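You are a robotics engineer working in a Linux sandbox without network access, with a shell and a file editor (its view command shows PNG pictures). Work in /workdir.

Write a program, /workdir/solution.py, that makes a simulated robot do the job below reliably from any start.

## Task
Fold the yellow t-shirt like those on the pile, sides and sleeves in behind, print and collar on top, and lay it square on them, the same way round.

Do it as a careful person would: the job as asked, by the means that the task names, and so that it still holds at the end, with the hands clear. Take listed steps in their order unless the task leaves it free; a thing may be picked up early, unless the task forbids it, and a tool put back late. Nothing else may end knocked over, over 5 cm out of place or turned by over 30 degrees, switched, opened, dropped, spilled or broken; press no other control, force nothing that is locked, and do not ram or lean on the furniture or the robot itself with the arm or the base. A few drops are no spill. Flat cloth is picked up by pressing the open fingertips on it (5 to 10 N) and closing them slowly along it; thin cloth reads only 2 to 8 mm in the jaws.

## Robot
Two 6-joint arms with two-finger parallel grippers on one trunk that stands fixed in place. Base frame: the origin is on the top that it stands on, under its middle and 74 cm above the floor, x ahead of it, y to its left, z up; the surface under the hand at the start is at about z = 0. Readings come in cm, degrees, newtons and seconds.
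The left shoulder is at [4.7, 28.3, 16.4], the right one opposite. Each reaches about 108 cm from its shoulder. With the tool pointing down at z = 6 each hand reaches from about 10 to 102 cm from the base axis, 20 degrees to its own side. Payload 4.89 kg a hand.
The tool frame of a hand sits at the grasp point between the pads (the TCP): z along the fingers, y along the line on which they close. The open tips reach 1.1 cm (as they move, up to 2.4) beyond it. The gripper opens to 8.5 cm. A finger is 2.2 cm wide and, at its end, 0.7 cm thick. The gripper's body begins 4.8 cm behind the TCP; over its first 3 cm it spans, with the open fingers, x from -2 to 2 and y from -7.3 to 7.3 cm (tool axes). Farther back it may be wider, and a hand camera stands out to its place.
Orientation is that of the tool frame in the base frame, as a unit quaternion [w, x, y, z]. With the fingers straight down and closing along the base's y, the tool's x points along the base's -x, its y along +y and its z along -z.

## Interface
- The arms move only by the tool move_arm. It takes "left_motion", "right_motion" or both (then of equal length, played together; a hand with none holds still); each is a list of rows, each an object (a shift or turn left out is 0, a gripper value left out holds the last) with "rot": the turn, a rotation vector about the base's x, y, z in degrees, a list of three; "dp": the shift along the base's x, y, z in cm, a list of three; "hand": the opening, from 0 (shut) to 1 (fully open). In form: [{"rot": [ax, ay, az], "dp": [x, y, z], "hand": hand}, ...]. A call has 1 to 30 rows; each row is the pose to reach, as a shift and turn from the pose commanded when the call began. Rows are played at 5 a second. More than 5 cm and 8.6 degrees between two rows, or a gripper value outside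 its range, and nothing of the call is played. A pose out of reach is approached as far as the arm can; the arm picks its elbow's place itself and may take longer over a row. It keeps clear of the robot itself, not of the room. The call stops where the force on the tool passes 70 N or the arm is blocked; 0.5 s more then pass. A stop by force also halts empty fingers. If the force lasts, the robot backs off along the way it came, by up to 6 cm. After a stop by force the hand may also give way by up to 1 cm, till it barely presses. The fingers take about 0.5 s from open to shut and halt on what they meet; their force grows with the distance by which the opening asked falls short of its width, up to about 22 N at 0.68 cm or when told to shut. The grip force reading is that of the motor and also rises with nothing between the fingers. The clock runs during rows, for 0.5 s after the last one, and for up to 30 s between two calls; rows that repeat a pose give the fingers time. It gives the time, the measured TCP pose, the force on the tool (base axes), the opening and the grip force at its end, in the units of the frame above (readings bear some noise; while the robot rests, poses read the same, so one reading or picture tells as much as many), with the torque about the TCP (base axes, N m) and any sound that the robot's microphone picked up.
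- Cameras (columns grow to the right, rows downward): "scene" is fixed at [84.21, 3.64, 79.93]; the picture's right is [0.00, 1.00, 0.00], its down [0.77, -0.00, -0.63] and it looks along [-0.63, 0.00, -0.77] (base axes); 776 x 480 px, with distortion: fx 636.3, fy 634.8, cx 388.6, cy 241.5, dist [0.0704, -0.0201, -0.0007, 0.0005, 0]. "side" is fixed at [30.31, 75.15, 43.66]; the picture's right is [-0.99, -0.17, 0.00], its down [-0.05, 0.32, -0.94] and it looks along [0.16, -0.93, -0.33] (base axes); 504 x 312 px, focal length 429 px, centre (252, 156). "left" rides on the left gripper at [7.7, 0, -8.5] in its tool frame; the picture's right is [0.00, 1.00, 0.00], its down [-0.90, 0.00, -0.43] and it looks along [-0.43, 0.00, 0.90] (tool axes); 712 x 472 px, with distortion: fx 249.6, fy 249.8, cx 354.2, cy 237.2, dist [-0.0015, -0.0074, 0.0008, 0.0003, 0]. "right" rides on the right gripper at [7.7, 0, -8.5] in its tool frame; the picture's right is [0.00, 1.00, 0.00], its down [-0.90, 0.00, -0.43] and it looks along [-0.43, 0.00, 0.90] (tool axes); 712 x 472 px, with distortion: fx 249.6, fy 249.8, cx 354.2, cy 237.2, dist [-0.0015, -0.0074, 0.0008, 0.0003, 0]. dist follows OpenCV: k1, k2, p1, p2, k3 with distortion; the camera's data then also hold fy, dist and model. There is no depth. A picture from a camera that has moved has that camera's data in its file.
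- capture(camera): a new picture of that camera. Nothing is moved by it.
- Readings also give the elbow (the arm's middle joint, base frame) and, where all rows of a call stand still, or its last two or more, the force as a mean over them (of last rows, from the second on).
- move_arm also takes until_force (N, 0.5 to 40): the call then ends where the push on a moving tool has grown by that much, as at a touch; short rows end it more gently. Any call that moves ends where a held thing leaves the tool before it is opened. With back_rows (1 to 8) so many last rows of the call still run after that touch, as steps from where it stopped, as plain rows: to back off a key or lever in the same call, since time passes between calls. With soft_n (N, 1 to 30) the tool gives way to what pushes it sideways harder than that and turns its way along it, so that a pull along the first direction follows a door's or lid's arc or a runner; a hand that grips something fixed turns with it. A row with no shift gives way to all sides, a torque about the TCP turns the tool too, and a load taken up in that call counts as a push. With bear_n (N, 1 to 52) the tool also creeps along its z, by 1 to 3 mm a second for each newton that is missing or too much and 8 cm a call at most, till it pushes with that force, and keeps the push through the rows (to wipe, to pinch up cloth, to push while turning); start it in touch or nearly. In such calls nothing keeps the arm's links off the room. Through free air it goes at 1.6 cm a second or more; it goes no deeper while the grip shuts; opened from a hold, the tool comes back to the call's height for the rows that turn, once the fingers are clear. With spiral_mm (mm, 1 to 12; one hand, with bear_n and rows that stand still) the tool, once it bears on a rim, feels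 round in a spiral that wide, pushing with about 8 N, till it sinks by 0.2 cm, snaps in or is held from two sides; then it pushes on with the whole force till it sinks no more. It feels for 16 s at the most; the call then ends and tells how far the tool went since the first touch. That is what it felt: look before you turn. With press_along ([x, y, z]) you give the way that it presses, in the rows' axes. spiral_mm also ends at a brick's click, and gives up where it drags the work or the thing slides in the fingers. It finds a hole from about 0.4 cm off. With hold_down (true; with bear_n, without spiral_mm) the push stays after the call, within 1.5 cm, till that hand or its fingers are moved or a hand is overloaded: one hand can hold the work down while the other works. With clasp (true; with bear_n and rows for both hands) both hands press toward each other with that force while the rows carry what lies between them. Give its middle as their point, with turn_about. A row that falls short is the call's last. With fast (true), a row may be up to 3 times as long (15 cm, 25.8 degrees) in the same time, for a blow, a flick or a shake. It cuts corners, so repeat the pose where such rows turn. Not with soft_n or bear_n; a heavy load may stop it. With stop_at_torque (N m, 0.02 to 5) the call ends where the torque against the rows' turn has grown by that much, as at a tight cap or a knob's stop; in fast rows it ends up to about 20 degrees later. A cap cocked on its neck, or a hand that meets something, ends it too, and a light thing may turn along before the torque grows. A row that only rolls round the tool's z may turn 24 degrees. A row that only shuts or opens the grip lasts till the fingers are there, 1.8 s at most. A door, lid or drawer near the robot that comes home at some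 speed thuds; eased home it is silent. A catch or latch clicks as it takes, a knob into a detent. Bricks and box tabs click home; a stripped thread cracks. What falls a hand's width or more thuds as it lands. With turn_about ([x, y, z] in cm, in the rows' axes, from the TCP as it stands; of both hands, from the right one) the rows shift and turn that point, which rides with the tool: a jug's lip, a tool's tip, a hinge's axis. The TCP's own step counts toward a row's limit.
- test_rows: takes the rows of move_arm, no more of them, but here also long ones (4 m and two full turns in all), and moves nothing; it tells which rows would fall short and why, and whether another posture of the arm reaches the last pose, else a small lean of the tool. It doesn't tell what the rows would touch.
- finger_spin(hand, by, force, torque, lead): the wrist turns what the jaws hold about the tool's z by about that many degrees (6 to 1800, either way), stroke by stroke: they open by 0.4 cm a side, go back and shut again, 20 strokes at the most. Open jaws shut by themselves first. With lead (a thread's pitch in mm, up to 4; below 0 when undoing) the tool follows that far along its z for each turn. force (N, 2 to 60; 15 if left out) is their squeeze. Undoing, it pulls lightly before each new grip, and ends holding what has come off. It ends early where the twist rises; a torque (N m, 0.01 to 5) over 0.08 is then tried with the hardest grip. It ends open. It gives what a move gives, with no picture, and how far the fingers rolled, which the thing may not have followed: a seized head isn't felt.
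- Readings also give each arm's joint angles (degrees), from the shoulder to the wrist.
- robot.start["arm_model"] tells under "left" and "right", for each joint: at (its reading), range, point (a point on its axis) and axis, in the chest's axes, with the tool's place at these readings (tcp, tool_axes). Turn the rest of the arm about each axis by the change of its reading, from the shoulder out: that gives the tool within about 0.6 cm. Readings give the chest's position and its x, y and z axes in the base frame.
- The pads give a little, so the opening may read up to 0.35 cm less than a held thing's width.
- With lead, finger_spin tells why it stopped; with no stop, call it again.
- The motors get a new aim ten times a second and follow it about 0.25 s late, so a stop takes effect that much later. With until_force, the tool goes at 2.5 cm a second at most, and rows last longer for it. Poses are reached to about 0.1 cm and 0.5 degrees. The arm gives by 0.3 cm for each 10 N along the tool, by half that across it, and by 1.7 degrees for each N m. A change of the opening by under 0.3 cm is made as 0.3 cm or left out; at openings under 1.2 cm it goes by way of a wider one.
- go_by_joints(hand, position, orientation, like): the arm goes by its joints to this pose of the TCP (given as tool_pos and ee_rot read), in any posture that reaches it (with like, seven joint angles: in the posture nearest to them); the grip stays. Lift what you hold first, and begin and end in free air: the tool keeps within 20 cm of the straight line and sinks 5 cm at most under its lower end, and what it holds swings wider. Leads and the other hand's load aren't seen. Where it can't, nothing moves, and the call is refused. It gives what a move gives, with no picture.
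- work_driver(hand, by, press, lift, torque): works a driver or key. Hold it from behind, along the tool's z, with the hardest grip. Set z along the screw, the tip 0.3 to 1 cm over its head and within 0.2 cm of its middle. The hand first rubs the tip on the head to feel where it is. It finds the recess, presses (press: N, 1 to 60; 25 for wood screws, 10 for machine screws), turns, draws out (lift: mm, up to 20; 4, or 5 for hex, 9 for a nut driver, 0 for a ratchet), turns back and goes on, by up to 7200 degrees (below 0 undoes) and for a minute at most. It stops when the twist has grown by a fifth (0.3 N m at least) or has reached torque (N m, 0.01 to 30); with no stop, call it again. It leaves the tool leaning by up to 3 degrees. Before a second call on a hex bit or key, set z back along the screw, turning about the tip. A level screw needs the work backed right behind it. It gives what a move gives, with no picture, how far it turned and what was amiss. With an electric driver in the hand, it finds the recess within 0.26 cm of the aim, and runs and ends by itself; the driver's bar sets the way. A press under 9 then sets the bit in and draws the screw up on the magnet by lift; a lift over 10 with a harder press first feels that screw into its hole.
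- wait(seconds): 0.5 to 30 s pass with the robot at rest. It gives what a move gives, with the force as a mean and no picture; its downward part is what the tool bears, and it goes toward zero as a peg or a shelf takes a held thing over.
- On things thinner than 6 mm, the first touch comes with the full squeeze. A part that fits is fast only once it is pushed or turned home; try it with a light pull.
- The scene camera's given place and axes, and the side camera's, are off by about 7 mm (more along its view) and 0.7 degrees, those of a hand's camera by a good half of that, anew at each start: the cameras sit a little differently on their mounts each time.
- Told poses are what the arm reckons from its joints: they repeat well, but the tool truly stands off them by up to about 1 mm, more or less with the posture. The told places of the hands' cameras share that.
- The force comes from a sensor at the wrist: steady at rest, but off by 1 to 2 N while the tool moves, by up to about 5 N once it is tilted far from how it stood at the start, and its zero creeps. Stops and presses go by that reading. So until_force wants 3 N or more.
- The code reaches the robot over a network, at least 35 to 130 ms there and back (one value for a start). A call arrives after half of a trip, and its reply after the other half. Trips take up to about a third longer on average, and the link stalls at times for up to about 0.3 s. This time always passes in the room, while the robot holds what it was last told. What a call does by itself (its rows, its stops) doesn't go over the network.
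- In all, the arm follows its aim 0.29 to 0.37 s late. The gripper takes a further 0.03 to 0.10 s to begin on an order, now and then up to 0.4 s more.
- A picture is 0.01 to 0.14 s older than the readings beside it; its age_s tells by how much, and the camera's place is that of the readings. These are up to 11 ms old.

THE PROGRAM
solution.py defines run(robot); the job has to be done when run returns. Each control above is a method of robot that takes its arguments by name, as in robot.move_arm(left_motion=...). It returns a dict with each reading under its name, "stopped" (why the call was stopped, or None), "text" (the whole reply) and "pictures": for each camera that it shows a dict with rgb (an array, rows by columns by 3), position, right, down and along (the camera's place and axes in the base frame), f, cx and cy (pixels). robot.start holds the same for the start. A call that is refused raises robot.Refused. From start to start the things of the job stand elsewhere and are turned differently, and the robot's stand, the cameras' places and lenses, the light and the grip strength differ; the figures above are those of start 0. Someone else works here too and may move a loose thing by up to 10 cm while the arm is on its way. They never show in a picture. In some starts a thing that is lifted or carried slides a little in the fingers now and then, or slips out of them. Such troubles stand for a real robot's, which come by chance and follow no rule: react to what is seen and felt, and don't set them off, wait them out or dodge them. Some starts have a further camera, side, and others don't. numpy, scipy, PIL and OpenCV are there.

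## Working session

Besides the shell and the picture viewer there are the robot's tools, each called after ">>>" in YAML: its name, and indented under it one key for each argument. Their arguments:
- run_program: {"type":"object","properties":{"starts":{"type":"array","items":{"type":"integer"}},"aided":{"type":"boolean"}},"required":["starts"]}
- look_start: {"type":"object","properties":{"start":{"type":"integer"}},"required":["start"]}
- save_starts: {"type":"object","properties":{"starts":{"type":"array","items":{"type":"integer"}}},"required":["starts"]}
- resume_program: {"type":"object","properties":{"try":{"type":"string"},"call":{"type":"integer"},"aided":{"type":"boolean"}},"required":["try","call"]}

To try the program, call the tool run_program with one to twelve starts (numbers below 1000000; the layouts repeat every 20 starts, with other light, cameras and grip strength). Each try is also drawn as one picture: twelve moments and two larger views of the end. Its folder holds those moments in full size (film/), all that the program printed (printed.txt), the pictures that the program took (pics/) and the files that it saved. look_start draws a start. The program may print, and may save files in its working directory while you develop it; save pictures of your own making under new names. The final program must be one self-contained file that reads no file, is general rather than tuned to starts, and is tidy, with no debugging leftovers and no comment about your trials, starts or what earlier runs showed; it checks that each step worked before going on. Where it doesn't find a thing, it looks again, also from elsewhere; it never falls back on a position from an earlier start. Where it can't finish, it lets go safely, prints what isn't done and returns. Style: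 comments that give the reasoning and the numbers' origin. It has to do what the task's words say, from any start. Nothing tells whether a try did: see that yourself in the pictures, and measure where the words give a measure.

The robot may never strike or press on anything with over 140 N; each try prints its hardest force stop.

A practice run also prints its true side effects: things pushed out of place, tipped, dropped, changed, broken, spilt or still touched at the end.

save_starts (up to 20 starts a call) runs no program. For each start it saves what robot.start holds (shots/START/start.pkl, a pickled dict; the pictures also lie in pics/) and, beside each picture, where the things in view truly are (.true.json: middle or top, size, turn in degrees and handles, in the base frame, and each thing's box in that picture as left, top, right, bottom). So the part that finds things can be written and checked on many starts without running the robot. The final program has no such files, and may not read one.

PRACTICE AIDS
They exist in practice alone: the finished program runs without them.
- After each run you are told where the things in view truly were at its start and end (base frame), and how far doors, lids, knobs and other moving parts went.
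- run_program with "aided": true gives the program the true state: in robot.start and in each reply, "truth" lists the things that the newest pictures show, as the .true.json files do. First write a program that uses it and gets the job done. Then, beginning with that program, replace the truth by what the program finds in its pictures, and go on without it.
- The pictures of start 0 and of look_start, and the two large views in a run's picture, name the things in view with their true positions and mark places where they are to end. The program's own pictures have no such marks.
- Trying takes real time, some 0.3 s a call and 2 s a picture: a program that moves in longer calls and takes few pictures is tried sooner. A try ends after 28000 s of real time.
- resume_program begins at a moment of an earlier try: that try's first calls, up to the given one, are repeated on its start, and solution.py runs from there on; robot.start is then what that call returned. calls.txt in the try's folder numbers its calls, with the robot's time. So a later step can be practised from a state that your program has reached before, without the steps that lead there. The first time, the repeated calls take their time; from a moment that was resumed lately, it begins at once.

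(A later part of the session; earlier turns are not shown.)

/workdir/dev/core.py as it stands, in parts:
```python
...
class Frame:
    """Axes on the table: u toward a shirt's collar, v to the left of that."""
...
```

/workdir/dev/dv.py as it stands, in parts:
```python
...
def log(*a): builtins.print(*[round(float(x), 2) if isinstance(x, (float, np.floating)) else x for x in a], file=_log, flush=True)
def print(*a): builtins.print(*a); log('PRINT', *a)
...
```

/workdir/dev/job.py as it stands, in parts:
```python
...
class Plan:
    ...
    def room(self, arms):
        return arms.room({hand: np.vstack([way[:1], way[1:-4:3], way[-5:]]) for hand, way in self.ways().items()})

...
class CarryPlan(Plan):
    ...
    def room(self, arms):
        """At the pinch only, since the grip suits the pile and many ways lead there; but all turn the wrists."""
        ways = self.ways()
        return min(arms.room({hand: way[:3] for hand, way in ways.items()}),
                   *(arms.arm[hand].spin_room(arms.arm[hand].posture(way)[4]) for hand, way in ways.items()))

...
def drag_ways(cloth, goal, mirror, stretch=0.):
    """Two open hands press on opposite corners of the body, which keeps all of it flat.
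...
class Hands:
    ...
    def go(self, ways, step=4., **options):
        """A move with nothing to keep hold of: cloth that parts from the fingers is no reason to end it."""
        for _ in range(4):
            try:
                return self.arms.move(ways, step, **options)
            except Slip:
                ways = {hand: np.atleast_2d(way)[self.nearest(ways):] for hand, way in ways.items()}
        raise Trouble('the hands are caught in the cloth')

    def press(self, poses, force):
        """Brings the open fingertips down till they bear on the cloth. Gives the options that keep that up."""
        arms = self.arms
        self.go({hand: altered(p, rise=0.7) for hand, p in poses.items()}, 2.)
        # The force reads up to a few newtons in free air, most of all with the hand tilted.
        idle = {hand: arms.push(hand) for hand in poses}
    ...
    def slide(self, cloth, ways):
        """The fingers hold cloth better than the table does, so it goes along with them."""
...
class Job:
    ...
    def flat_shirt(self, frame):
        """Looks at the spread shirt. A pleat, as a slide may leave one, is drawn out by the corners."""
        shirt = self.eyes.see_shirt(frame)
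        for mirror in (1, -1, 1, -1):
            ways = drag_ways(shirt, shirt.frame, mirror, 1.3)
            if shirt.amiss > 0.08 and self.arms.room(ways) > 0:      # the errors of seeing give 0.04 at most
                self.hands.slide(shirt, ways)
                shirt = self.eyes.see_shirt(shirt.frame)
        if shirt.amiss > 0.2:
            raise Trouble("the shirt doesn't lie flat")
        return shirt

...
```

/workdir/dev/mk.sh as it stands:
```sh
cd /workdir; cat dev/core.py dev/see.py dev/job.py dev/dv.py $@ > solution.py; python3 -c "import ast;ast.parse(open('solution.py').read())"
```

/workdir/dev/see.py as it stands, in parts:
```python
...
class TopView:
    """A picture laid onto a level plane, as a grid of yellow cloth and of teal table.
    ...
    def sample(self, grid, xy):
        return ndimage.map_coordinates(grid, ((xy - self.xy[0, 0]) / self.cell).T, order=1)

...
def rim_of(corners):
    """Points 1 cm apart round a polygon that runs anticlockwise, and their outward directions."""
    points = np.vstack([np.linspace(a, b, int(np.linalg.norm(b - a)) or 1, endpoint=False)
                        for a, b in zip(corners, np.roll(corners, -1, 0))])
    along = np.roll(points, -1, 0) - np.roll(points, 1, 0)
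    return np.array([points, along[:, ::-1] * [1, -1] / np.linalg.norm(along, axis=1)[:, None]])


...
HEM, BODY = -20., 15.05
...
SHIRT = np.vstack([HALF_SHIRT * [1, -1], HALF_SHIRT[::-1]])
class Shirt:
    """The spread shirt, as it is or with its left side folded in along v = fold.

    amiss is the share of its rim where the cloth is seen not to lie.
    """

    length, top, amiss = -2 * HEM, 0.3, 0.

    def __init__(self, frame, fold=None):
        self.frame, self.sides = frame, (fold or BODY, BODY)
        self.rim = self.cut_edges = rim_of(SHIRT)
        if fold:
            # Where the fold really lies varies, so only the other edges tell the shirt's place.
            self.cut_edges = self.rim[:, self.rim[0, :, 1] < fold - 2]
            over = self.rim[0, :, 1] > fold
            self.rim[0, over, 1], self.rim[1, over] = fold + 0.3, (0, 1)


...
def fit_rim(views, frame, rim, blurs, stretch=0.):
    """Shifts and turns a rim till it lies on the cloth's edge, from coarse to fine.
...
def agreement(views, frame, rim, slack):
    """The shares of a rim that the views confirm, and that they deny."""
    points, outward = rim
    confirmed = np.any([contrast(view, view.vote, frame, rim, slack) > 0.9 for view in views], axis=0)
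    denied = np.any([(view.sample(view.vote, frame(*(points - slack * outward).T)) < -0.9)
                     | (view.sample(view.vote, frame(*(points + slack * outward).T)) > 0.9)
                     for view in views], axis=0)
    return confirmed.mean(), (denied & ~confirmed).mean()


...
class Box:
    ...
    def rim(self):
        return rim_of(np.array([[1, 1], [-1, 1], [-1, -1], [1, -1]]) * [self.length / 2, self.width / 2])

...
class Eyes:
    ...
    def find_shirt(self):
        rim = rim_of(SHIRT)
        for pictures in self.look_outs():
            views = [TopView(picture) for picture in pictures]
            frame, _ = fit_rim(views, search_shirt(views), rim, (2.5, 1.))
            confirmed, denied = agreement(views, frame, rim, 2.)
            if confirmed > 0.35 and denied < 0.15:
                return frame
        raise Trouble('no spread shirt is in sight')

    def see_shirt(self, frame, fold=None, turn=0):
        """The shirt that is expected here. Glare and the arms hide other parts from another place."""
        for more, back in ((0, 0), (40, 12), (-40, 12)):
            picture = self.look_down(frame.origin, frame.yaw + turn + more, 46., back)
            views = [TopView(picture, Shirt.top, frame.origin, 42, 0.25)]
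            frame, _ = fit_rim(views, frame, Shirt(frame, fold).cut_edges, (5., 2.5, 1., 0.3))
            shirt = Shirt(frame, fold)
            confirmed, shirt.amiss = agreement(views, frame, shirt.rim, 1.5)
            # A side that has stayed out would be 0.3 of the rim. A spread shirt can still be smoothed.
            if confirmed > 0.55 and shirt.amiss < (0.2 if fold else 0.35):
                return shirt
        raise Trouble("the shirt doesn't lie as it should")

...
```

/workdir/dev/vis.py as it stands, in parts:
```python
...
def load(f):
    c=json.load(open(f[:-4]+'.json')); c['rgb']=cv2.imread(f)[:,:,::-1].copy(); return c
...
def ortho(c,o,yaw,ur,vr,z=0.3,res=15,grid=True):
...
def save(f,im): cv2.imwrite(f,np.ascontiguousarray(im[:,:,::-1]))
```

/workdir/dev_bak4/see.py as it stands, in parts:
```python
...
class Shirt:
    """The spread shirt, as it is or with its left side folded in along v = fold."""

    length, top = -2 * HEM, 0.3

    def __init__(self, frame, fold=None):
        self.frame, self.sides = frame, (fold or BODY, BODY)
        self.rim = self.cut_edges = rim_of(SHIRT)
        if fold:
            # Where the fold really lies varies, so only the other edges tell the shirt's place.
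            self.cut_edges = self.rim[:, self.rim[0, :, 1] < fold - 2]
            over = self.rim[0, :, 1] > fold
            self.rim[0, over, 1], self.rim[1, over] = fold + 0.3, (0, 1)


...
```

```bash
cd /workdir; cat dev/core.py; cat /tmp/mk617.py; cat /tmp/res.py; cat dev/dv.py; cat dev/fk.sh
```

```text
"""Folds the t-shirt that lies face down on the table, and lays it on the pile.

The sides and sleeves are folded in, then the hem up to the shoulders. That bundle is
turned over, so that print and collar are on top, and carried level onto the pile. Each
step begins with a look from the right hand's camera, which also checks the step before.
Where the arms lack room for a step, the cloth is first slid over the table.
Lengths are in cm and angles in degrees, in the base frame.
"""
import itertools
from collections import namedtuple

import cv2
import numpy as np
from scipy import ndimage
from scipy.optimize import minimize
from scipy.spatial.transform import Rotation

HANDS = ('left', 'right')
SIDE = {'left': 1, 'right': -1}


class Trouble(Exception):
    """A step that can't be done or didn't work."""


class Slip(Trouble):
    """The cloth has left the fingers."""


class Short(Trouble):
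    """The robot has kept a hand from where it was sent."""


# ---------------------------------------------------------------- plane geometry

def sind(angle):
    return np.sin(np.radians(angle))


def cosd(angle):
    return np.cos(np.radians(angle))


def unit(angle):
    return np.array([cosd(angle), sind(angle)])


def heading(d):
    return np.degrees(np.arctan2(d[1], d[0]))


def wrap(angle):
    return (angle + 180) % 360 - 180


class Frame:
    """Axes on the table: u toward a shirt's collar, v to the left of that."""

    def __init__(self, origin, yaw):
        self.origin, self.yaw = np.array(origin[:2], float), float(yaw)
        self.u, self.v = unit(yaw), unit(yaw + 90)

    def __call__(self, u, v):
        return self.origin + np.multiply.outer(u, self.u) + np.multiply.outer(v, self.v)

    def local(self, xy):
        d = np.asarray(xy)[..., :2] - self.origin
        return np.stack([d @ self.u, d @ self.v], -1)

    def moved(self, u=0., v=0., turn=0.):
        return Frame(self(u, v), self.yaw + turn)

    def toward(self, other, share):
        return Frame(self.origin + share * (other.origin - self.origin),
                     self.yaw + share * wrap(other.yaw - self.yaw))


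# ---------------------------------------------------------------- hand poses
# A pose is seven numbers: the place of the shut fingertips (x, y, z), the yaw (the
# jaws close across it and the camera sits behind it), the lean (where the fingers
# point away from straight down, x and y in degrees) and the opening.

TIP = 2.4        # the shut fingertips reach this far beyond the TCP
JAWS = 8.52      # the full opening
Z, YAW, LEAN, OPENING = 2, 3, slice(4, 6), 6
DOWN = Rotation.from_quat([0, 1, 0, 0])


def pose(xy, z, yaw, lean=(0., 0.), opening=0.):
    return np.array([xy[0], xy[1], z, yaw, lean[0], lean[1], opening], float)


def altered(p, shift=(0., 0.), rise=0., **values):
    q = p + np.r_[shift, rise, 0, 0, 0, 0]
    for name, value in values.items():
        q[{'z': Z, 'yaw': YAW, 'lean': LEAN, 'opening': OPENING}[name]] = value
    return q


def turn_of(p):
    zero = np.zeros_like(p[..., 0])
    lean = Rotation.from_rotvec(np.stack([p[..., 5], -p[..., 4], zero], -1), degrees=True)
    return lean * Rotation.from_rotvec(np.stack([zero, zero, p[..., YAW]], -1), degrees=True) * DOWN


def tcp_of(p):
    return p[..., :3] - turn_of(p).apply([0, 0, TIP])


def pose_of(tip, turn, opening):
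    along = turn.apply([0, 0, 1])
    lean = np.degrees(np.arccos(min(1, -along[2]))) * unit(heading(along))
    upright = turn_of(pose(tip, 0, 0, lean)).inv() * turn
    return pose(tip, tip[2], -heading(upright.apply([1, 0, 0])), lean, opening)


def rolled(p, angle):
    """The hand turned about the line on which it closes, with a corner of its tips where their edge was."""
    turn = turn_of(p)
    q = pose_of(p[:3] - turn.apply([0, 0, 1.1 * abs(sind(angle))]),      # a finger is 2.2 wide
                turn * Rotation.from_euler('y', angle, degrees=True), p[OPENING])
    return altered(q, yaw=p[YAW] + wrap(q[YAW] - p[YAW]))


def rows_through(ways, step):
    """Cuts the hands' waypoints into rows of equal count, within the limits of a row."""
    rows = {hand: [] for hand in ways}
    for k in range(1, len(next(iter(ways.values())))):
        legs = {hand: (way[k - 1], way[k]) for hand, way in ways.items()}
        count = max(max(np.linalg.norm(b[:3] - a[:3]) / step,
                        np.hypot(b[YAW] - a[YAW], np.linalg.norm(b[LEAN] - a[LEAN])) / 7.5,
                        abs(b[OPENING] - a[OPENING]) / 3, 1) for a, b in legs.values())
        for hand, (a, b) in legs.items():
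            rows[hand].extend(np.linspace(a, b, int(np.ceil(count - 1e-6)) + 1)[1:])
    return {hand: np.array(r) for hand, r in rows.items()}


# ---------------------------------------------------------------- room for the arms

class Arm:
    """One arm, elbow up, as a chain of balls (x, y, z, radius).

    Its lengths come from the arm model; its thickness is taken from the pictures, and
    is about that with which the robot itself reckons.
    """

    # The hand in its tool frame: body, wrist, camera and the box opposite.
    HAND = np.array([[0, 0, -8.5, 3.8], [0, 0, -12, 4.2], [0, 0, -16, 4.4], [0, 0, -20, 4.2],
                     [0, 0, -24, 4.3], [0, 0, -26.5, 4.3], [7.7, 0, -8.8, 2.3], [5, 0, -11, 1.3],
                     [-3.3, 0, -9.5, 2.0], [-3.3, 0, -12, 2.0]])
    # One finger: y when shut, y gained per cm of opening, z, radius.
    FINGER = np.array([[0.1, 0.5, 1.2, 1.2], [0.8, 0.5, -1.3, 1.3], [2.7, 0.3, -4.6, 2.1],
                       [4.0, 0.14, -7.0, 2.1]])

    def __init__(self, model, chest):
        point = np.array(model['point']) + chest
        self.base = point[0]
        radial = point[6] - point[5]
        across = unit(heading(radial) + 90)
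        self.shoulder_out = (point[1] - point[0])[:2] @ across
        self.wrist_out = (point[5] - point[0])[:2] @ across
        self.upper = np.hypot((point[3] - point[1])[:2] @ unit(heading(radial)), point[3][2] - point[1][2])
        self.fore = np.linalg.norm(point[4] - point[3])
        self.link = np.linalg.norm(radial[:2])
        self.tool = point[5][2] - (model['tcp'][2] + chest[2])
        self.spin_limit = model['range'][6][1]

    def posture(self, poses):
        """Balls of the hand, the forearm and the rest; the spare reach; the last joint's angle."""
        axes = turn_of(poses).as_matrix()
        tcp = poses[:, :3] - TIP * axes[:, :, 2]
        wrist = tcp - self.tool * axes[:, :, 2]
        away = (wrist - self.base)[:, :2]
        far = np.linalg.norm(away, axis=1)
        swing = np.arctan2(away[:, 1], away[:, 0]) - np.arcsin(np.clip(self.wrist_out / far, -1, 1))
        radial = np.c_[np.cos(swing), np.sin(swing), 0 * swing]
        across = np.c_[-np.sin(swing), np.cos(swing), 0 * swing]
        link = np.cross(axes[:, :, 2], across)
        link /= np.linalg.norm(link, axis=1)[:, None]
        knee = wrist - self.link * link
        end = knee - self.wrist_out * across
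        out, up = np.sum((end - self.base) * radial, 1), end[:, 2] - self.base[2]
        span = np.hypot(out, up)
        rise = np.arctan2(up, out) + np.arccos(np.clip(
            (self.upper ** 2 + span ** 2 - self.fore ** 2) / (2 * self.upper * span), -1, 1))
        elbow = self.base + self.upper * (np.cos(rise)[:, None] * radial + np.outer(np.sin(rise), [0, 0, 1]))
        # Folded to under 15.5 cm, the wrist meets the upper arm.
        spare = np.minimum.reduce([self.upper + self.fore - 1 - span, span - 15.5, far - abs(self.wrist_out) - 2])
        spin = np.arctan2(-np.sum(link * axes[:, :, 1], 1), -np.sum(link * axes[:, :, 0], 1))

        def chain(a, b, count, radius):
            t = np.linspace(0, 1, count)[None, :, None]
            return np.dstack([a[:, None] + t * (b - a)[:, None], np.full((len(a), count), radius)])

        local = np.tile(self.HAND, (len(poses), 1, 1))
        for sign in (1, -1):
            finger = np.tile(self.FINGER, (len(poses), 1, 1))
            finger[:, :, 1] = sign * (finger[:, :, 0] + finger[:, :, 1] * poses[:, OPENING, None])
            finger[:, :, 0] = 0
            local = np.hstack([local, finger])
        hand = np.dstack([tcp[:, None] + local[:, :, :3] @ axes.transpose(0, 2, 1), local[:, :, 3]])
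        foot, side = self.base + 0 * tcp, self.shoulder_out * across
        forearm = np.hstack([chain(elbow + 1.1 * side, elbow, 4, 6.0), chain(elbow, end, 10, 4.2),
                             chain(end - 0.1 * (knee - end), knee, 4, 4.2), chain(knee - 2 * link, wrist, 4, 4.3)])
        root = np.hstack([chain(foot * [1, 1, 0.1], foot, 4, 7.0), chain(foot, foot + 1.1 * side, 4, 7.4),
                          chain(foot + side, elbow + side, 9, 5.4)])
        return hand, forearm, root, spare, np.degrees(np.unwrap(spin))

    def spin_room(self, spin):
        """What the last joint has left along a way, with 4 degrees counted as a cm."""
        return (self.spin_limit - 3 - abs(spin).max()) / 4


def gap(a, b):
    """The least distance between two sets of balls, which are compared row by row."""
    d = np.linalg.norm(a[:, :, None, :3] - b[:, None, :, :3], axis=-1)
    return (d - a[:, :, None, 3] - b[:, None, :, 3]).min()


SAFETY = 1.      # room that doesn't count, for the errors of this model
ENOUGH = 2.      # room that covers the errors of seeing and of sliding the cloth


def roomiest(options, room, enough=ENOUGH):
    """The first of the options with enough room, or else the one with the most; and that room.

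    room also gets the most found so far, so that it can give up early.
    """
    best, most = None, -SAFETY
    for option in options:
        left = room(option, most)
        if left > most:
            best, most = option, left
        if most >= enough:
            break
    return best, most


def find_way(start, goal, nearby, room, dice):
    """Bends the straight way at random, and keeps each bend that widens its tightest leg.

    room tells the least room on a leg. A way can get stuck on the wrong side of something,
    so the search begins anew again and again, and each time less room will do.
    """
    need = min(ENOUGH, room(start, start) - 0.3, room(goal, goal) - 0.3)
    if room(start, goal) >= need:
        return [start, goal]
    for need in np.linspace(need, min(need, 0), 40):
        way = [start, *map(nearby, np.linspace(start, goal, 5)[1:-1]), goal]
        rooms = [room(a, b) for a, b in zip(way, way[1:])]
        for _ in range(400):
            if min(rooms) >= need:
                for k in (3, 2, 1):      # stops that aren't needed are left out
                    if room(way[k - 1], way[k + 1]) >= need:
                        del way[k]
                return way
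            k = np.clip(np.argmin(rooms) + dice.integers(2), 1, 3)
            stop = nearby(way[k])
            beside = [room(way[k - 1], stop), room(stop, way[k + 1])]
            if min(beside) > min(rooms):
                way[k], rooms[k - 1:k + 1] = stop, beside
    raise Trouble('there is no free way for the arms')


# The robot's camera mast between the arms, measured in the side pictures: its foot,
# the plate on that, and the pole, which leans back.
MAST = np.array([[[0, 0, 1.5, 5.3], [0, 0, 5, 4.2]] + [[x, 0, 9.5, 3.2] for x in (-8.5, -5, -1.5, 2, 5.2)]
                 + [[-0.24 * (z - 10), 0, z, 2.2] for z in range(13, 85, 3)]])
HOVER = 12.      # fingertips this high clear the pile with a shirt on it


class Arms:
    """Moves the two hands, and tells how much room they have."""

    def __init__(self, robot):
        self.robot, self.reading = robot, robot.start
        chest = np.array(robot.start['chest position'])
        self.arm = {hand: Arm(robot.start['arm_model'][hand], chest) for hand in HANDS}
        self.wall = None     # its outward direction and its distance
        self.pile = None
        self.asked = {hand: self.width(hand) for hand in HANDS}
        self.dice = np.random.default_rng(0)

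    def now(self, hand):
        w, x, y, z = self.reading[hand + '_ee_rot']
        turn = Rotation.from_quat([x, y, z, w])
        return pose_of(self.reading[hand + '_tool_pos'] + turn.apply([0, 0, TIP]), turn, self.asked[hand])

    def width(self, hand):
        return self.reading[hand + '_grip_width']

    def push(self, hand):
        return self.reading[hand + '_ft_force'][2]

    def room(self, rows, load=None):
        """The least room along these rows of poses. A hand left out isn't counted.

        load is the radius of what hangs between the hands.
        """
        gaps, arms, roots = [], [], []
        for hand, poses in rows.items():
            poses = np.atleast_2d(poses)
            tool, forearm, root, spare, spin = self.arm[hand].posture(poses)
            moving = np.hstack([tool, forearm])
            arms.append(np.hstack([moving, root]))
            roots.append(root)
            gaps += [spare.min() + SAFETY, self.arm[hand].spin_room(spin) + SAFETY, gap(tool, root),
                     gap(arms[-1], MAST), (forearm[..., 2] - forearm[..., 3]).min()]
            if self.wall:
                gaps.append((self.wall[1] - moving[..., :2] @ self.wall[0] - moving[..., 3]).min())
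            if self.pile:
                beside = moving[poses[:, Z] < self.pile.top]      # fingertips above it may touch it
                gaps.append(np.min(self.pile.distance(beside[..., :3]) - beside[..., 3], initial=99) + SAFETY)
        if len(arms) == 2:
            gaps.append(gap(*arms))
        if load is not None:
            ball = (rows['left'] + rows['right'])[:, None, :4] / 2 * [1, 1, 1, 0] + [0, 0, -3, load]
            gaps += [gap(ball, balls) for balls in roots + [MAST]]
        return min(gaps) - SAFETY

    def hide(self, xy, eye):
        """Which of these places on the table the arms hide from an eye."""
        balls = np.hstack([part for hand in HANDS for part in self.arm[hand].posture(self.now(hand)[None])[1:3]])[0]
        rays, centres = np.c_[xy, np.zeros(len(xy))] - eye, balls[:, None, :3] - eye
        nearest = rays * np.clip(np.sum(centres * rays, -1) / np.sum(rays ** 2, -1), 0, 1)[..., None]
        return np.any(np.linalg.norm(nearest - centres, axis=-1) < balls[:, 3:] + SAFETY, axis=0)

    def motions(self, rows):
        """Rows of poses as the robot takes them."""
        motions = {}
        for hand, poses in rows.items():
            here = self.now(hand)
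            shifts = tcp_of(poses) - tcp_of(here)
            turns = (turn_of(poses) * turn_of(here).inv()).as_rotvec(degrees=True)
            motions[hand + '_motion'] = [
                {'dp': shift.tolist(), 'rot': turn.tolist(), 'hand': float(np.clip(p[OPENING] / JAWS, 0, 1))}
                for shift, turn, p in zip(shifts, turns, poses)]
        return motions

    def allowed(self, ways):
        """Whether the robot, by its own reckoning, can follow these ways from where it is."""
        rows = {hand: way[np.linspace(0, len(way) - 1, 30).round().astype(int)] for hand, way in ways.items()}
        return 'fall short' not in self.robot.test_rows(**self.motions(rows))['text']

    def move(self, ways, step=4., **options):
        """Takes the hands through their waypoints, and checks that they got there."""
        ways = {hand: np.atleast_2d(way) for hand, way in ways.items()}
        for hand, way in ways.items():
            here = self.now(hand)
            ways[hand] = np.vstack([altered(here, yaw=way[0, YAW] - self.yaw_change(hand, here, way[0])), way])
        rows = rows_through(ways, step)
        count = len(next(iter(rows.values())))
        for part in np.array_split(np.arange(count), int(np.ceil(count / 30))):
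            aims = {hand: poses[part] for hand, poses in rows.items()}
            self.reading = self.robot.move_arm(**self.motions(aims), **options)
            self.asked.update({hand: poses[-1, OPENING] for hand, poses in aims.items()})
            stopped = self.reading['stopped']
            if stopped:
                raise (Slip if 'held thing' in stopped else Trouble)('a move was stopped: ' + stopped)
            for hand, poses in aims.items():
                if np.linalg.norm(self.now(hand)[:2] - poses[-1, :2]) > 1.5:
                    raise Short(f'the {hand} hand fell short')

    def yaw_change(self, hand, a, b):
        """The turn from one yaw to another, the way round that the last joint allows."""
        short = wrap(b[YAW] - a[YAW])
        spin = self.arm[hand].posture(np.linspace(a, altered(b, yaw=a[YAW] + short), 12))[4]
        return short - 360 * np.sign(short) * (abs(spin[-1]) > 180)

    def through(self, stops):
        """Each hand's way through these pairs of poses, with the yaw running on without jumps."""
        ways = {}
        for hand, poses in zip(HANDS, np.swapaxes(stops, 0, 1)):
            way = [poses[0]]
            for p in poses[1:]:
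                way.append(altered(p, yaw=way[-1][YAW] + self.yaw_change(hand, way[-1], p)))
            ways[hand] = np.array(way)
        return ways

    def travel(self, goals):
        """Takes both hands through free air to their goals. Tells whether they got there."""
        for _ in range(2):
            try:
                self.move(self.route(goals), 4.5)
                return True
            except Short:      # in some postures the robot wants more room than this model does
                continue
        return False

    def route(self, goals):
        """The hands' ways up, across and down to their goals."""
        start, goal = (np.array([altered(p, z=max(p[Z], HOVER)) for p in pair])
                       for pair in ([self.now(hand) for hand in HANDS], [goals[hand] for hand in HANDS]))
        goal[:, YAW] = [way[-1, YAW] for way in self.through([start, goal]).values()]

        def nearby(pair):
            pair = pair + self.dice.normal(0, [12, 12, 8, 25, 12, 12, 0], (2, 7)) * self.dice.random((2, 1)) ** 2
            pair[:, Z], pair[:, LEAN] = np.clip(pair[:, Z], HOVER, 50), np.clip(pair[:, LEAN], -45, 45)
            return pair

        def room(a, b):
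            return self.room(rows_through(self.through([a, b]), 4.))

        ways = self.through(find_way(start, goal, nearby, room, self.dice))
        return {hand: np.vstack([way, altered(way[-1], z=goals[hand][Z])]) for hand, way in ways.items()}


# Places for the left hand while the right one works alone.
ASIDE = [pose(xy, 22, 0, opening=3) for xy in ((28, 36), (22, 50), (40, 42))]
import sys,pickle; sys.argv=sys.argv[:1]
exec(open('dev/fake.py').read().split("if __name__")[0]); sys.path.insert(0,'dev'); from vis import load
d='runs/049_start617'; st=pickle.load(open('shots/17/start.pkl','rb'))
ps={c:load(f'{d}/pics/000_{c}.png') for c in ('scene','left','right')}; g={c:colour_gains(p).tolist() for c,p in ps.items()}
w=find_wall([TopView(dict(ps[h],gains=g[h]),0.) for h in HANDS])
open('/tmp/res.py','w').write(f'''
def mkbox(f,l,w,top):
    b=Box.__new__(Box); b.frame,b.length,b.width,b.top=f,l,w,top; return b
def resumed(robot):
    robot.start.setdefault('arm_model', {st['arm_model']}); robot.start.setdefault('chest position', {list(st['chest position'])})
    j=Job.__new__(Job); j.arms=Arms(robot); e=j.eyes=Eyes.__new__(Eyes); j.hands=Hands(j.arms,e); j.to_do=list('abcde')
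    e.arms,e.error,e.missed,e.pictures,e.free,e.gains=j.arms,np.zeros(3),None,[],False,{{c:np.array(v) for c,v in {g}.items()}}
    j.arms.wall=(np.array({w[0].tolist()}),{float(w[1])}); j.arms.pile=mkbox(Frame((33.7,-37.9),24),18.3,16.6,4.1)
    return j
def run(robot):
    try: main(resumed(Spy(robot)))
    except Exception: print(traceback.format_exc()[-900:])
def main(j):
    print(j.flat_shirt(Frame((39,0),-4)).amiss)
''')

def mkbox(f,l,w,top):
    b=Box.__new__(Box); b.frame,b.length,b.width,b.top=f,l,w,top; return b
def resumed(robot):
    robot.start.setdefault('arm_model', {'left': {'at': [-6.61, 8.35, 0.0, 84.23, 92.62, 89.99, -6.6], 'range': [[-170.0, 170.0], [-95.0, 112.0], [0.0, 0.0], [2.0, 164.0], [-66.0, 273.0], [-170.0, 170.0], [-175.0, 175.0]], 'point': [[6.0, 42.0, 0.0], [7.59, 28.29, 0.0], [7.59, 28.29, 0.0], [12.21, 42.02, 42.05], [51.11, 46.53, 40.29], [52.57, 33.91, 40.29], [62.51, 35.06, 30.3]], 'axis': [[0.0, 0.0, -1.0], [-0.1152, 0.9933, 0.0], [0.0, 0.0, 0.0], [-0.1152, 0.9933, 0.0], [0.1152, -0.9933, 0.0], [0.9933, 0.1152, 0.0007], [-0.0007, 0.0, 1.0]], 'slides': [False, False, False, False, False, False, False], 'tcp': [62.52, 35.06, 16.09], 'tool_axes': [[-1.0, -0.0002, -0.0007], [-0.0002, 1.0, 0.0], [0.0007, 0.0, -1.0]]}, 'right': {'at': [14.74, 5.32, 0.0, 85.81, 91.16, 89.99, 14.8], 'range': [[-170.0, 170.0], [-95.0, 112.0], [0.0, 0.0], [2.0, 164.0], [-66.0, 273.0], [-170.0, 170.0], [-175.0, 175.0]], 'point': [[6.0, -42.0, 0.0], [2.49, -28.65, 0.0], [2.49, -28.65, 0.0], [9.63, -40.32, 42.32], [47.53, -30.35, 41.55], [44.3, -18.07, 41.55], [53.97, -15.52, 31.55]], 'axis': [[0.0, 0.0, 1.0], [-0.2545, 0.9671, 0.0], [0.0, 0.0, 0.0], [-0.2545, 0.9671, 0.0], [0.2545, -0.9671, 0.0], [-0.9671, -0.2545, -0.0005], [0.0004, 0.0002, -1.0]], 'slides': [False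, False, False, False, False, False, False], 'tcp': [53.98, -15.52, 17.35], 'tool_axes': [[-1.0, 0.001, -0.0004], [0.001, 1.0, 0.0002], [0.0004, 0.0002, -1.0]]}}); robot.start.setdefault('chest position', [-0.01, 0.01, 16.39])
    j=Job.__new__(Job); j.arms=Arms(robot); e=j.eyes=Eyes.__new__(Eyes); j.hands=Hands(j.arms,e); j.to_do=list('abcde')
    e.arms,e.error,e.missed,e.pictures,e.free,e.gains=j.arms,np.zeros(3),None,[],False,{c:np.array(v) for c,v in {'scene': [0.9775000186443332, 1.0231189050001943, 0.9992269187838627], 'left': [0.9677419652551825, 1.019808836919272, 1.0099961094427947], 'right': [0.9897260245688638, 1.012740392741312, 1.0024537385583947]}.items()}
    j.arms.wall=(np.array([1.0, 0.0]),82.79999999999953); j.arms.pile=mkbox(Frame((33.7,-37.9),24),18.3,16.6,4.1)
    return j
def run(robot):
    try: main(resumed(Spy(robot)))
    except Exception: print(traceback.format_exc()[-900:])
def main(j):
    print(j.flat_shirt(Frame((39,0),-4)).amiss)


# ---------------------------------------------------------------- DEV
import builtins, time, traceback, sys
np.set_printoptions(precision=2, suppress=True, linewidth=200, legacy='1.25')
_log = open('log.txt', 'w')
def log(*a): builtins.print(*[round(float(x), 2) if isinstance(x, (float, np.floating)) else x for x in a], file=_log, flush=True)
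def print(*a): builtins.print(*a); log('PRINT', *a)
def hook(owner, name, after):
    f = getattr(owner, name) if owner else globals()[name]
    def g(*a, **k):
        try: r = f(*a, **k)
        except Trouble as t:
            if name == 'move': after(a, None)
            log('   TROUBLE in', name, t); raise
        after(a, r); return r
    setattr(owner, name, g) if owner else globals().__setitem__(name, g)
def _move(a, r):
    s = a[0]; l = s.reading; n = sys._getframe(2).f_code.co_name; n = sys._getframe(3).f_code.co_name if n == 'go' else n
    log(f"[{l['time_s']:.1f}] {n}", *[f"| {h[0]} {s.now(h)[:4].round(1)} F{np.array(l[h+'_ft_force'])} w{l[h+'_grip_width']}" for h in HANDS], *[(k, v) for k, v in l.items() if 'out of reach' in k])
    if n == 'handle' and PEEK and 'plan' in sys._getframe(2).f_locals and sys._getframe(2).f_locals['plan'].thickness > 0.3: s.robot.capture(camera='right')
PEEK = True
TRUTH = []
def tell(tag, F, *values):
    log('   SEE', tag, F.origin, F.yaw, *values)
    for o in TRUTH:
        f = lambda c: np.r_[F.local(c), c[2]].round(1)
        if np.linalg.norm(F.local(o['centre'])) > 15: continue
        if o['name'] == 'yellow t-shirt': log('      true own', *[f(c) for c in o['own_corners']], 'neck', f(o['neck']), 'c', f(o['centre']), 'top', o['top_z'])
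        elif 'shirt' in o['name'] and o['centre'][2] > 2: log('      true pile', f(o['centre']), wrap(o['yaw'] + 90 - F.yaw))
hook(Arms, 'move', _move)
hook(Eyes, 'see_shirt', lambda a, r: tell('shirt', r.frame))
hook(Eyes, 'see_box', lambda a, r: tell(a[2].name.replace(' ', '_'), r.frame, r.length, r.width, r.stray, r.fill, r.in_sight))
hook(Box, '__init__', lambda a, r: (a[0].fill < 0.92 or a[0].in_sight < 0.75) and log('   unclear box', a[0].frame.origin, a[0].length, a[0].width, a[0].fill, a[0].in_sight, a[0].face_up))
hook(None, 'agreement', lambda a, r: log('   agreement', *r))
hook(Eyes, 'calibrate', lambda a, r: log('   error', a[0].error))
hook(Job, 'place_for', lambda a, r: log('   PLACE', len(a[2]), r and (r[0].origin, r[0].yaw)))
hook(Job, 'grip', lambda a, r: log('   grip', r.edges.turn, tuple(r.left), tuple(r.right)))
hook(Arms, 'allowed', lambda a, r: log('   allowed' if r else '   VETO', a[0].room(a[1])))
hook(Hands, 'pinch', lambda a, r: r or log('   POOR PINCH'))
hook(Hands, 'put_back', lambda a, r: log('   PUT BACK'))
_mean = np.mean
def _moved(a, r):
    if r: log('   MOVED')
hook(Eyes, 'moved_away', _moved)
class Spy:
    def __init__(s, r): s.r = r; s.start = r.start; s.Refused = r.Refused
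    def __getattr__(s, n):
        def f(**k):
            x = getattr(s.r, n)(**k)
            if n == 'capture' and k['camera'] == 'right' and x.get('truth'): TRUTH[:] = x['truth']
            if n == 'test_rows' and 'fall short' in x['text']: log('   ', x['text'][:400])
            return x
        return f
_run = run
def run(robot):
    t0 = time.time()
    try:
        globals().get('setup', lambda r: 0)(robot); _run(Spy(robot))
    except Exception: log(traceback.format_exc()[-1200:])
    log('real', time.time() - t0, 'cpu', time.process_time())
cd /workdir; export OMP_NUM_THREADS=1 OPENBLAS_NUM_THREADS=1; (python3 dev/fake.py 0 1 2 3 4 5 7 8 9 10 > /tmp/a.txt 2>&1 &  python3 dev/fake.py 6 11 12 13 14 15 16 17 18 19 > /tmp/b.txt 2>&1; wait); cat /tmp/a.txt /tmp/b.txt
```

```bash
cd /workdir; ls runs/050_*/ runs/050_*/pics; grep -v '^\[' runs/050_*/log.txt | head -50; ls runs/049_start617/pics; cat dev/vis.py | head -30
```

```text
runs/050_start617/:
calls.txt
film
film.png
log.txt
pics
printed.txt
solution.py

runs/050_start617/pics:
031_right.json
031_right.png
035_left.json
035_left.png
036_right.json
036_right.png
046_right.json
046_right.png
049_left.json
049_left.png
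050_right.json
050_right.png
054_right.json
054_right.png
065_right.json
065_right.png
076_right.json
076_right.png
   agreement 0.69 0.19
   SEE shirt [38.55  0.15] -4.4
   agreement 0.6 0.31
   SEE shirt [39.28 -1.15] -6.23
   MOVED
   agreement 0.6 0.3
   SEE shirt [39.28 -1.08] -6.18
   agreement 0.59 0.32
   SEE shirt [39.23 -0.91] -5.42
   agreement 0.94 0.01
   SEE shirt [38.32  0.39] -5.35
PRINT 0.01
000_left.json
000_left.png
000_right.json
000_right.png
000_scene.json
000_scene.png
000_side.json
000_side.png
004_right.json
004_right.png
008_right.json
008_right.png
012_right.json
012_right.png
015_right.json
015_right.png
019_left.json
019_left.png
020_right.json
020_right.png
030_right.json
030_right.png
033_right.json
033_right.png
037_right.json
037_right.png
import numpy as np, cv2, json
def load(f):
    c=json.load(open(f[:-4]+'.json')); c['rgb']=cv2.imread(f)[:,:,::-1].copy(); return c
def project(c,P):
    d=np.asarray(P,float)-np.array(c['position']); z=d@np.array(c['along']); x=d@np.array(c['right'])/z; y=d@np.array(c['down'])/z
    k1,k2,p1,p2,k3=c.get('dist',[0]*5); r2=x*x+y*y; s=1+k1*r2+k2*r2*r2+k3*r2**3
    xd=x*s+2*p1*x*y+p2*(r2+2*x*x); yd=y*s+p1*(r2+2*y*y)+2*p2*x*y
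    bad=(z<=0)|(r2>3.2)
    return np.where(bad,-1e4,c['f']*xd+c['cx']), np.where(bad,-1e4,c.get('fy',c['f'])*yd+c['cy'])
def ortho(c,o,yaw,ur,vr,z=0.3,res=15,grid=True):
    # picture: u up, v to the left (as seen from above)
    u=np.array([np.cos(np.radians(yaw)),np.sin(np.radians(yaw))]); v=np.array([-u[1],u[0]])
    U,V=np.meshgrid(np.arange(ur[1],ur[0],-1/res),np.arange(vr[1],vr[0],-1/res),indexing='ij')
    P=np.dstack([o[0]+U*u[0]+V*v[0],o[1]+U*u[1]+V*v[1],np.full_like(U,z)])
    x,y=project(c,P); im=cv2.remap(c['rgb'],x.astype('f4'),y.astype('f4'),cv2.INTER_CUBIC)
    if grid:
        ov=im.copy()
        for a in range(int(np.ceil(ur[0]/5))*5,int(ur[1])+1,5):
            r=int((ur[1]-a)*res); cv2.line(ov,(0,r),(im.shape[1],r),(255,255,255),1); cv2.putText(im,str(a),(0,r-2),0,0.4,(255,255,255),1);cv2.putText(ov,str(a),(0,r-2),0,0.4,(255,255,255),1)
        for a in range(int(np.ceil(vr[0]/5))*5,int(vr[1])+1,5):
            r=int((vr[1]-a)*res); cv2.line(ov,(r,0),(r,im.shape[0]),(255,255,255),1); cv2.putText(im,str(a),(r+2,12),0,0.4,(255,255,255),1);cv2.putText(ov,str(a),(r+2,12),0,0.4,(255,255,255),1)
        im=cv2.addWeighted(im,0.7,ov,0.3,0)
    return im
def save(f,im): cv2.imwrite(f,np.ascontiguousarray(im[:,:,::-1]))
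```

```bash
cd /workdir; cat > /tmp/diag.py <<'E'
import sys; sys.path.insert(0,'dev')
exec(open('dev/core.py').read()+open('dev/see.py').read())
from vis import load, ortho, save
g=np.array([0.9897260245688638, 1.012740392741312, 1.0024537385583947])
ims=[]
fr=Frame((39,0),-4)
for f in ['runs/049_start617/pics/030_right.png','runs/049_start617/pics/033_right.png','runs/049_start617/pics/037_right.png']+[f'runs/050_start617/pics/{k}_right.png' for k in ('031','046','054','065','076')]:
    p=dict(load(f),gains=g)
    views=[TopView(p,0.3,fr.origin,42,0.25)]
    frame,_=fit_rim(views,fr,Shirt(fr).cut_edges,(5.,2.5,1.,.3))
    pts,out=Shirt(frame).rim; v=views[0]
    bare=v.sample(v.vote,frame(*(pts-1.5*out).T))<-0.9
    over=v.sample(v.vote,frame(*(pts+1.5*out).T))>0.9
    uv=pts.prod(1)
    print(f,bare.mean().round(2),over.mean().round(2),'bare uv',uv[bare].sum().round(),'over uv',uv[over].sum().round())
    im=ortho(p,frame.origin,frame.yaw,(-27,27),(-29,29),res=8,grid=False).copy()
    for q,b,o in zip(pts,bare,over):
        cv2.circle(im,(int((29-q[1])*8),int((27-q[0])*8)),2,(255,0,0) if b else (0,0,255) if o else (255,255,255),-1)
    ims.append(im)
save('pics/m.png',np.vstack([np.hstack(ims[:4]),np.hstack(ims[4:])]))
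E
python3 /tmp/diag.py
```

```text
runs/049_start617/pics/030_right.png 0.11 0.08 bare uv -3244.0 over uv -615.0
runs/049_start617/pics/033_right.png 0.13 0.07 bare uv -3795.0 over uv -548.0
runs/049_start617/pics/037_right.png 0.13 0.07 bare uv -3510.0 over uv -548.0
runs/050_start617/pics/031_right.png 0.11 0.08 bare uv -3560.0 over uv -615.0
runs/050_start617/pics/046_right.png 0.22 0.08 bare uv -4155.0 over uv 362.0
runs/050_start617/pics/054_right.png 0.22 0.09 bare uv -4155.0 over uv 500.0
runs/050_start617/pics/065_right.png 0.27 0.05 bare uv -4185.0 over uv -203.0
runs/050_start617/pics/076_right.png 0.0 0.01 bare uv 0.0 over uv -87.0
```

View /workdir/pics/m.png

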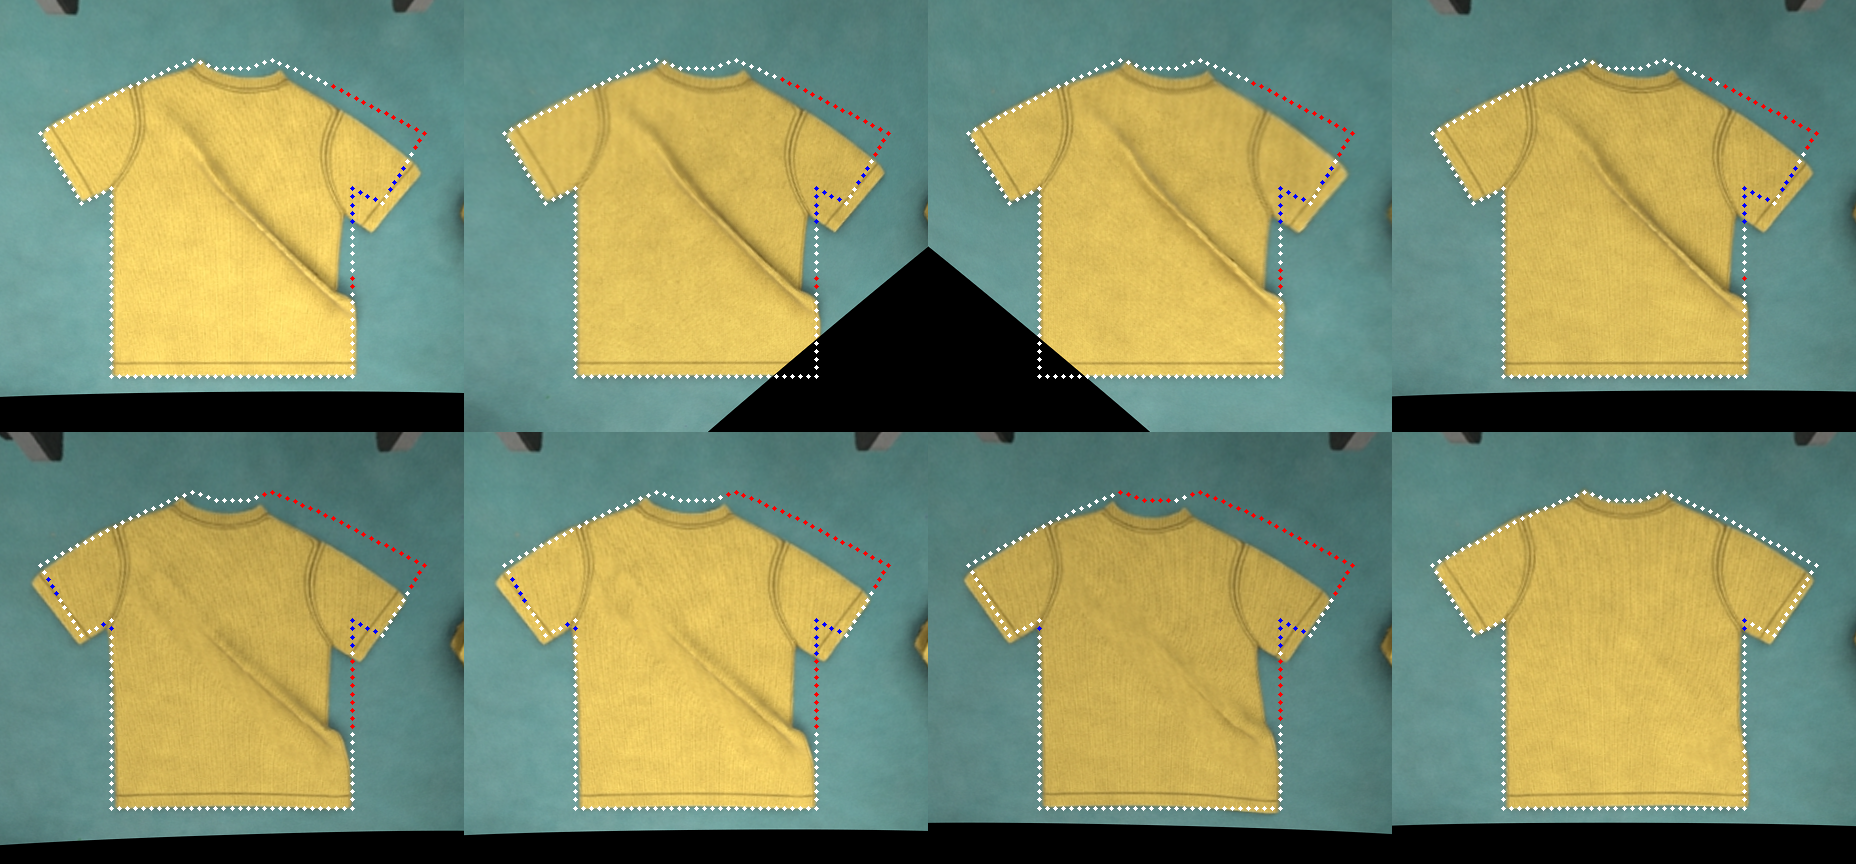

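```bash
cd /workdir; mkdir -p dev_bak5; cp dev/core.py dev/see.py dev/job.py dev/dv.py dev_bak5/
python3 - <<'E'
import re
def sub(f,a,b):
    s=open(f).read(); assert s.count(a)==1,(f,a,s.count(a)); open(f,'w').write(s.replace(a,b))
S='dev/see.py'; J='dev/job.py'
sub(S,'''    amiss is the share of its rim where the cloth is seen not to lie.
    """

    length, top, amiss = -2 * HEM, 0.3, 0.
''','''    amiss tells at which points of its rim the cloth is seen not to lie.
    """

    length, top, amiss = -2 * HEM, 0.3, np.zeros(1, bool)
''')
sub(S,'"""The shares of a rim that the views confirm, and that they deny."""','"""Which points of a rim the views confirm, and which they deny."""')
sub(S,'return confirmed.mean(), (denied & ~confirmed).mean()','return confirmed, denied & ~confirmed')
sub(S,'if confirmed > 0.35 and denied < 0.15:','if confirmed.mean() > 0.35 and denied.mean() < 0.15:')
sub(S,'if confirmed > 0.55 and shirt.amiss < (0.2 if fold else 0.35):','if confirmed.mean() > 0.55 and shirt.amiss.mean() < (0.2 if fold else 0.35):')
sub(J,'''        for mirror in (1, -1, 1, -1):
            ways = drag_ways(shirt, shirt.frame, mirror, 1.3)
            if shirt.amiss > 0.08 and self.arms.room(ways) > 0:      # the errors of seeing give 0.04 at most
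                self.hands.slide(shirt, ways)
                shirt = self.eyes.see_shirt(shirt.frame)
        if shirt.amiss > 0.2:
''','''        for _ in range(4):
            if shirt.amiss.mean() < 0.08:      # the errors of seeing give 0.04 at most
                break
            # The corner that is out of place lies on the diagonal that crosses the pleat.
            mirror = 1 if shirt.rim[0, shirt.amiss].prod(1).sum() > 0 else -1
            ways = drag_ways(shirt, shirt.frame, mirror, 1.3)
            if self.arms.room(ways) < 0:
                break
            self.hands.slide(shirt, ways)
            shirt = self.eyes.see_shirt(shirt.frame)
        if shirt.amiss.mean() > 0.2:
''')
sub('dev/dv.py',"log('   agreement', *r)","log('   agreement', *[x.mean() for x in r])")
sub('/tmp/mk617.py',"print(j.flat_shirt(Frame((39,0),-4)).amiss)","print(j.flat_shirt(Frame((39,0),-4)).amiss.mean())")
E
python3 /tmp/mk617.py; sh dev/mk.sh /tmp/res.py; awk 'length>120' dev/core.py dev/see.py dev/job.py; grep -n "amiss\|agreement" dev/fake.py
```

```text
(no output)
```

>>> resume_program:
  try: "049_start617"
  call: 21

```text
start 617: the program ran to its end; ended at 52 s after 15 calls; force stops 0; side effects: none; picture: runs/051_start617/film.png
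truly, at the start (base frame, cm): yellow t-shirt middle [36.3, 1.4, 0.2], its own corners (two of the hem, then the upper outer ends) [[13.0, -8.9, 0.2], [19.5, 20.5, 0.3], [51.1, 21.7, 0.3], [41.2, -23.3, 0.3]], the middle of its top edge [53.9, -2.5, 0.2], 100% lying open; silk primula pot middle [74.0, 52.8, 6.5], turned -90.0 degrees; folded yellow t-shirt middle [33.7, -37.9, 3.0], turned -66.0 degrees; folded yellow t-shirt middle [34.4, -37.9, 1.0], turned -68.0 degrees
truly, at the end (base frame, cm): yellow t-shirt middle [38.0, 0.4, 0.2], its own corners (two of the hem, then the upper outer ends) [[17.1, -12.2, 0.2], [19.5, 17.9, 0.2], [50.8, 21.3, 0.3], [44.2, -23.5, 0.2]], the middle of its top edge [55.4, -2.3, 0.2], 100% lying open
0.012987012987012988
```

```bash
cd /workdir; python3 - <<'E'
def sub(f,a,b):
    s=open(f).read(); assert s.count(a)==1,(f,a,s.count(a)); open(f,'w').write(s.replace(a,b))
S='dev/see.py'
sub(S,"length, top, amiss = -2 * HEM, 0.3, np.zeros(1, bool)","length, top = -2 * HEM, 0.3")
sub(S,"        self.rim = self.cut_edges = rim_of(SHIRT)\n","        self.rim = self.cut_edges = rim_of(SHIRT)\n        self.amiss = np.zeros(len(self.rim[0]), bool)\n")
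E
grep -v '^\[' runs/051_*/log.txt; cat dev/core.py dev/see.py dev/job.py > solution.py; python3 -c "import ast;ast.parse(open('solution.py').read())"; python3 -m pyflakes solution.py 2>&1 | head; time sh dev/fk.sh | cut -c1-200
```

```text
   agreement 0.69 0.19
   SEE shirt [38.51  0.14] -4.34
   agreement 0.86 0.01
   SEE shirt [37.29  0.36] -7.35
PRINT 0.01
python3.13: No module named pyflakes
0 [39.1  5.6] 12 | 3.2 | 2.6 | 2.4 | slide2 [48.  9.] 152 | 2.4 | grip 0 (40, 0, 0) (40, 0, 0) | 3.5 | pot 21 rows 708 cpu 3
1 [36.8 14.2] 1 | slide3 [39.  9.] 25 | 2.9 | 2.3 | 2.4 | slide2 [48. 12.] 174 | 2.4 | grip 0 (40, 0, 0) (40, 0, 0) | 6.8 | pot 22 rows 752 cpu 4
2 [46.8 -4.6] 9 | 6.6 | 4.7 | 2.4 | slide2 [48. -3.] 163 | 2.4 | grip 0 (40, 0, 0) (40, 0, 0) | 6.8 | pot 99 rows 709 cpu 4
3 [32.8 -5.9] 2 | slide3 [39. -6.] -6 | 2.5 | 1.9 | 0.7 | slide2 [42. -6.] -137 | 2.4 | grip 0 (40, -16, 180) (40, 8, 0) | 0.4 | pot 18 rows 782 cpu 9
4 [24.9  7.2] -53 | slide3 none | slide1 [39.  6.] -13 | 3.0 | slide2 [27.  3.] -61 | 2.1 | 0.7 | slide2 [33.  6.] -150 | 2.4 | grip -90 (40, 0, 0) (40, 0, 180) | 1.2 | pot 20 rows 1010 cpu 90
5 [43.9 11.2] -2 | slide3 [45.  9.] -2 | 4.3 | 2.1 | 2.4 | slide2 [48.  9.] -152 | 2.0 | grip 0 (40, -16, 180) (30, 8, 0) | 0.4 | pot 99 rows 793 cpu 7
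7 [38.  11.8] 1 | slide3 [39.  6.] 9 | 2.7 | 2.9 | 2.4 | slide2 [48.  9.] 176 | 2.4 | grip 0 (40, 0, 0) (40, 0, 0) | 3.7 | pot 23 rows 755 cpu 3
8 [37.8  1.9] 8 | 2.0 | 0.9 | 2.4 | slide2 [48.  3.] -144 | 2.4 | grip 0 (40, -16, 180) (40, 0, 0) | 1.1 | pot 16 rows 710 cpu 4
9 [31.5 -5.4] 8 | slide3 [39. -3.] -0 | 3.2 | 2.2 | 0.8 | slide2 [42. -3.] -137 | 2.4 | grip 0 (40, -8, 180) (40, 0, 0) | 0.7 | pot 15 rows 789 cpu 9
10 [41.6  3.7] 20 | 4.4 | 3.1 | 2.4 | slide2 [48.  6.] 160 | 2.4 | grip 0 (40, 0, 0) (40, 0, 0) | 6.8 | pot 22 rows 712 cpu 3
6 [28.7  4.1] -68 | slide3 none | slide1 [42. 12.] -12 | 2.2 | slide2 [36. 12.] 28 | 1.1 | 2.4 | slide2 [45. 18.] -163 | 1.2 | grip 0 (40, 0, 0) (40, 0, 180) | 1.1 | pot 9 rows 920 cpu 85
11 [30.  -2.7] -8 | slide3 [39. -3.] 0 | 3.2 | 2.2 | 2.4 | slide2 [42. -3.] 171 | 2.4 | grip 0 (40, 0, 0) (40, 0, 0) | 5.5 | pot 20 rows 765 cpu 4
12 [40.2  9.5] -15 | slide3 [45.  9.] -7 | 4.8 | 2.1 | 2.4 | slide2 [51.  9.] 145 | 2.1 | grip 0 (40, 0, 0) (10, 24, 0) | 0.8 | pot 19 rows 779 cpu 4
13 [32.1 -3.2] -7 | slide3 [39. -3.] -7 | 2.3 | 2.6 | 2.4 | slide2 [45. -3.] -173 | 2.1 | grip 0 (40, 0, 180) (40, 0, 0) | 0.4 | pot 99 rows 788 cpu 4
14 [30.6 -8.4] 7 | slide3 [42. -6.] -1 | 3.0 | 3.3 | 2.4 | slide2 [45. -6.] 154 | 2.3 | grip 0 (40, 24, 0) (10, 16, 0) | 0.5 | pot 17 rows 781 cpu 9
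15 [35.7 -1.4] 1 | slide3 [39.  0.] 1 | 2.4 | 2.2 | 2.4 | slide2 [48.  0.] 168 | 2.4 | grip 0 (40, 0, 0) (40, 0, 0) | 6.8 | pot 19 rows 764 cpu 3
16 [34.9 -6.6] -2 | slide3 [39. -6.] -10 | 2.8 | 2.1 | 2.4 | slide2 [48. -9.] -151 | 2.4 | grip 0 (40, -8, 180) (40, 0, 0) | 0.9 | pot 22 rows 786 cpu 3
17 [35.8  1.5] -12 | slide3 [39.  0.] -4 | 2.1 | 3.0 | 2.4 | slide2 [48.  0.] -156 | 2.4 | grip 0 (40, -8, 180) (40, 0, 0) | 0.7 | pot 21 rows 781 cpu 3
18 [38.8 -4. ] -23 | 1.3 | 1.6 | 2.4 | slide2 [45. -9.] -172 | 2.1 | grip 0 (30, -8, 180) (40, 0, 0) | 0.7 | pot 99 rows 755 cpu 3
19 [43.2 -3.5] -9 | 6.1 | 5.8 | 2.4 | slide2 [51. -6.] -143 | 2.4 | grip 0 (40, 0, 0) (40, 0, 0) | 6.8 | pot 99 rows 705 cpu 2
real	2m16.554s
user	4m11.508s
sys	0m0.480s
```

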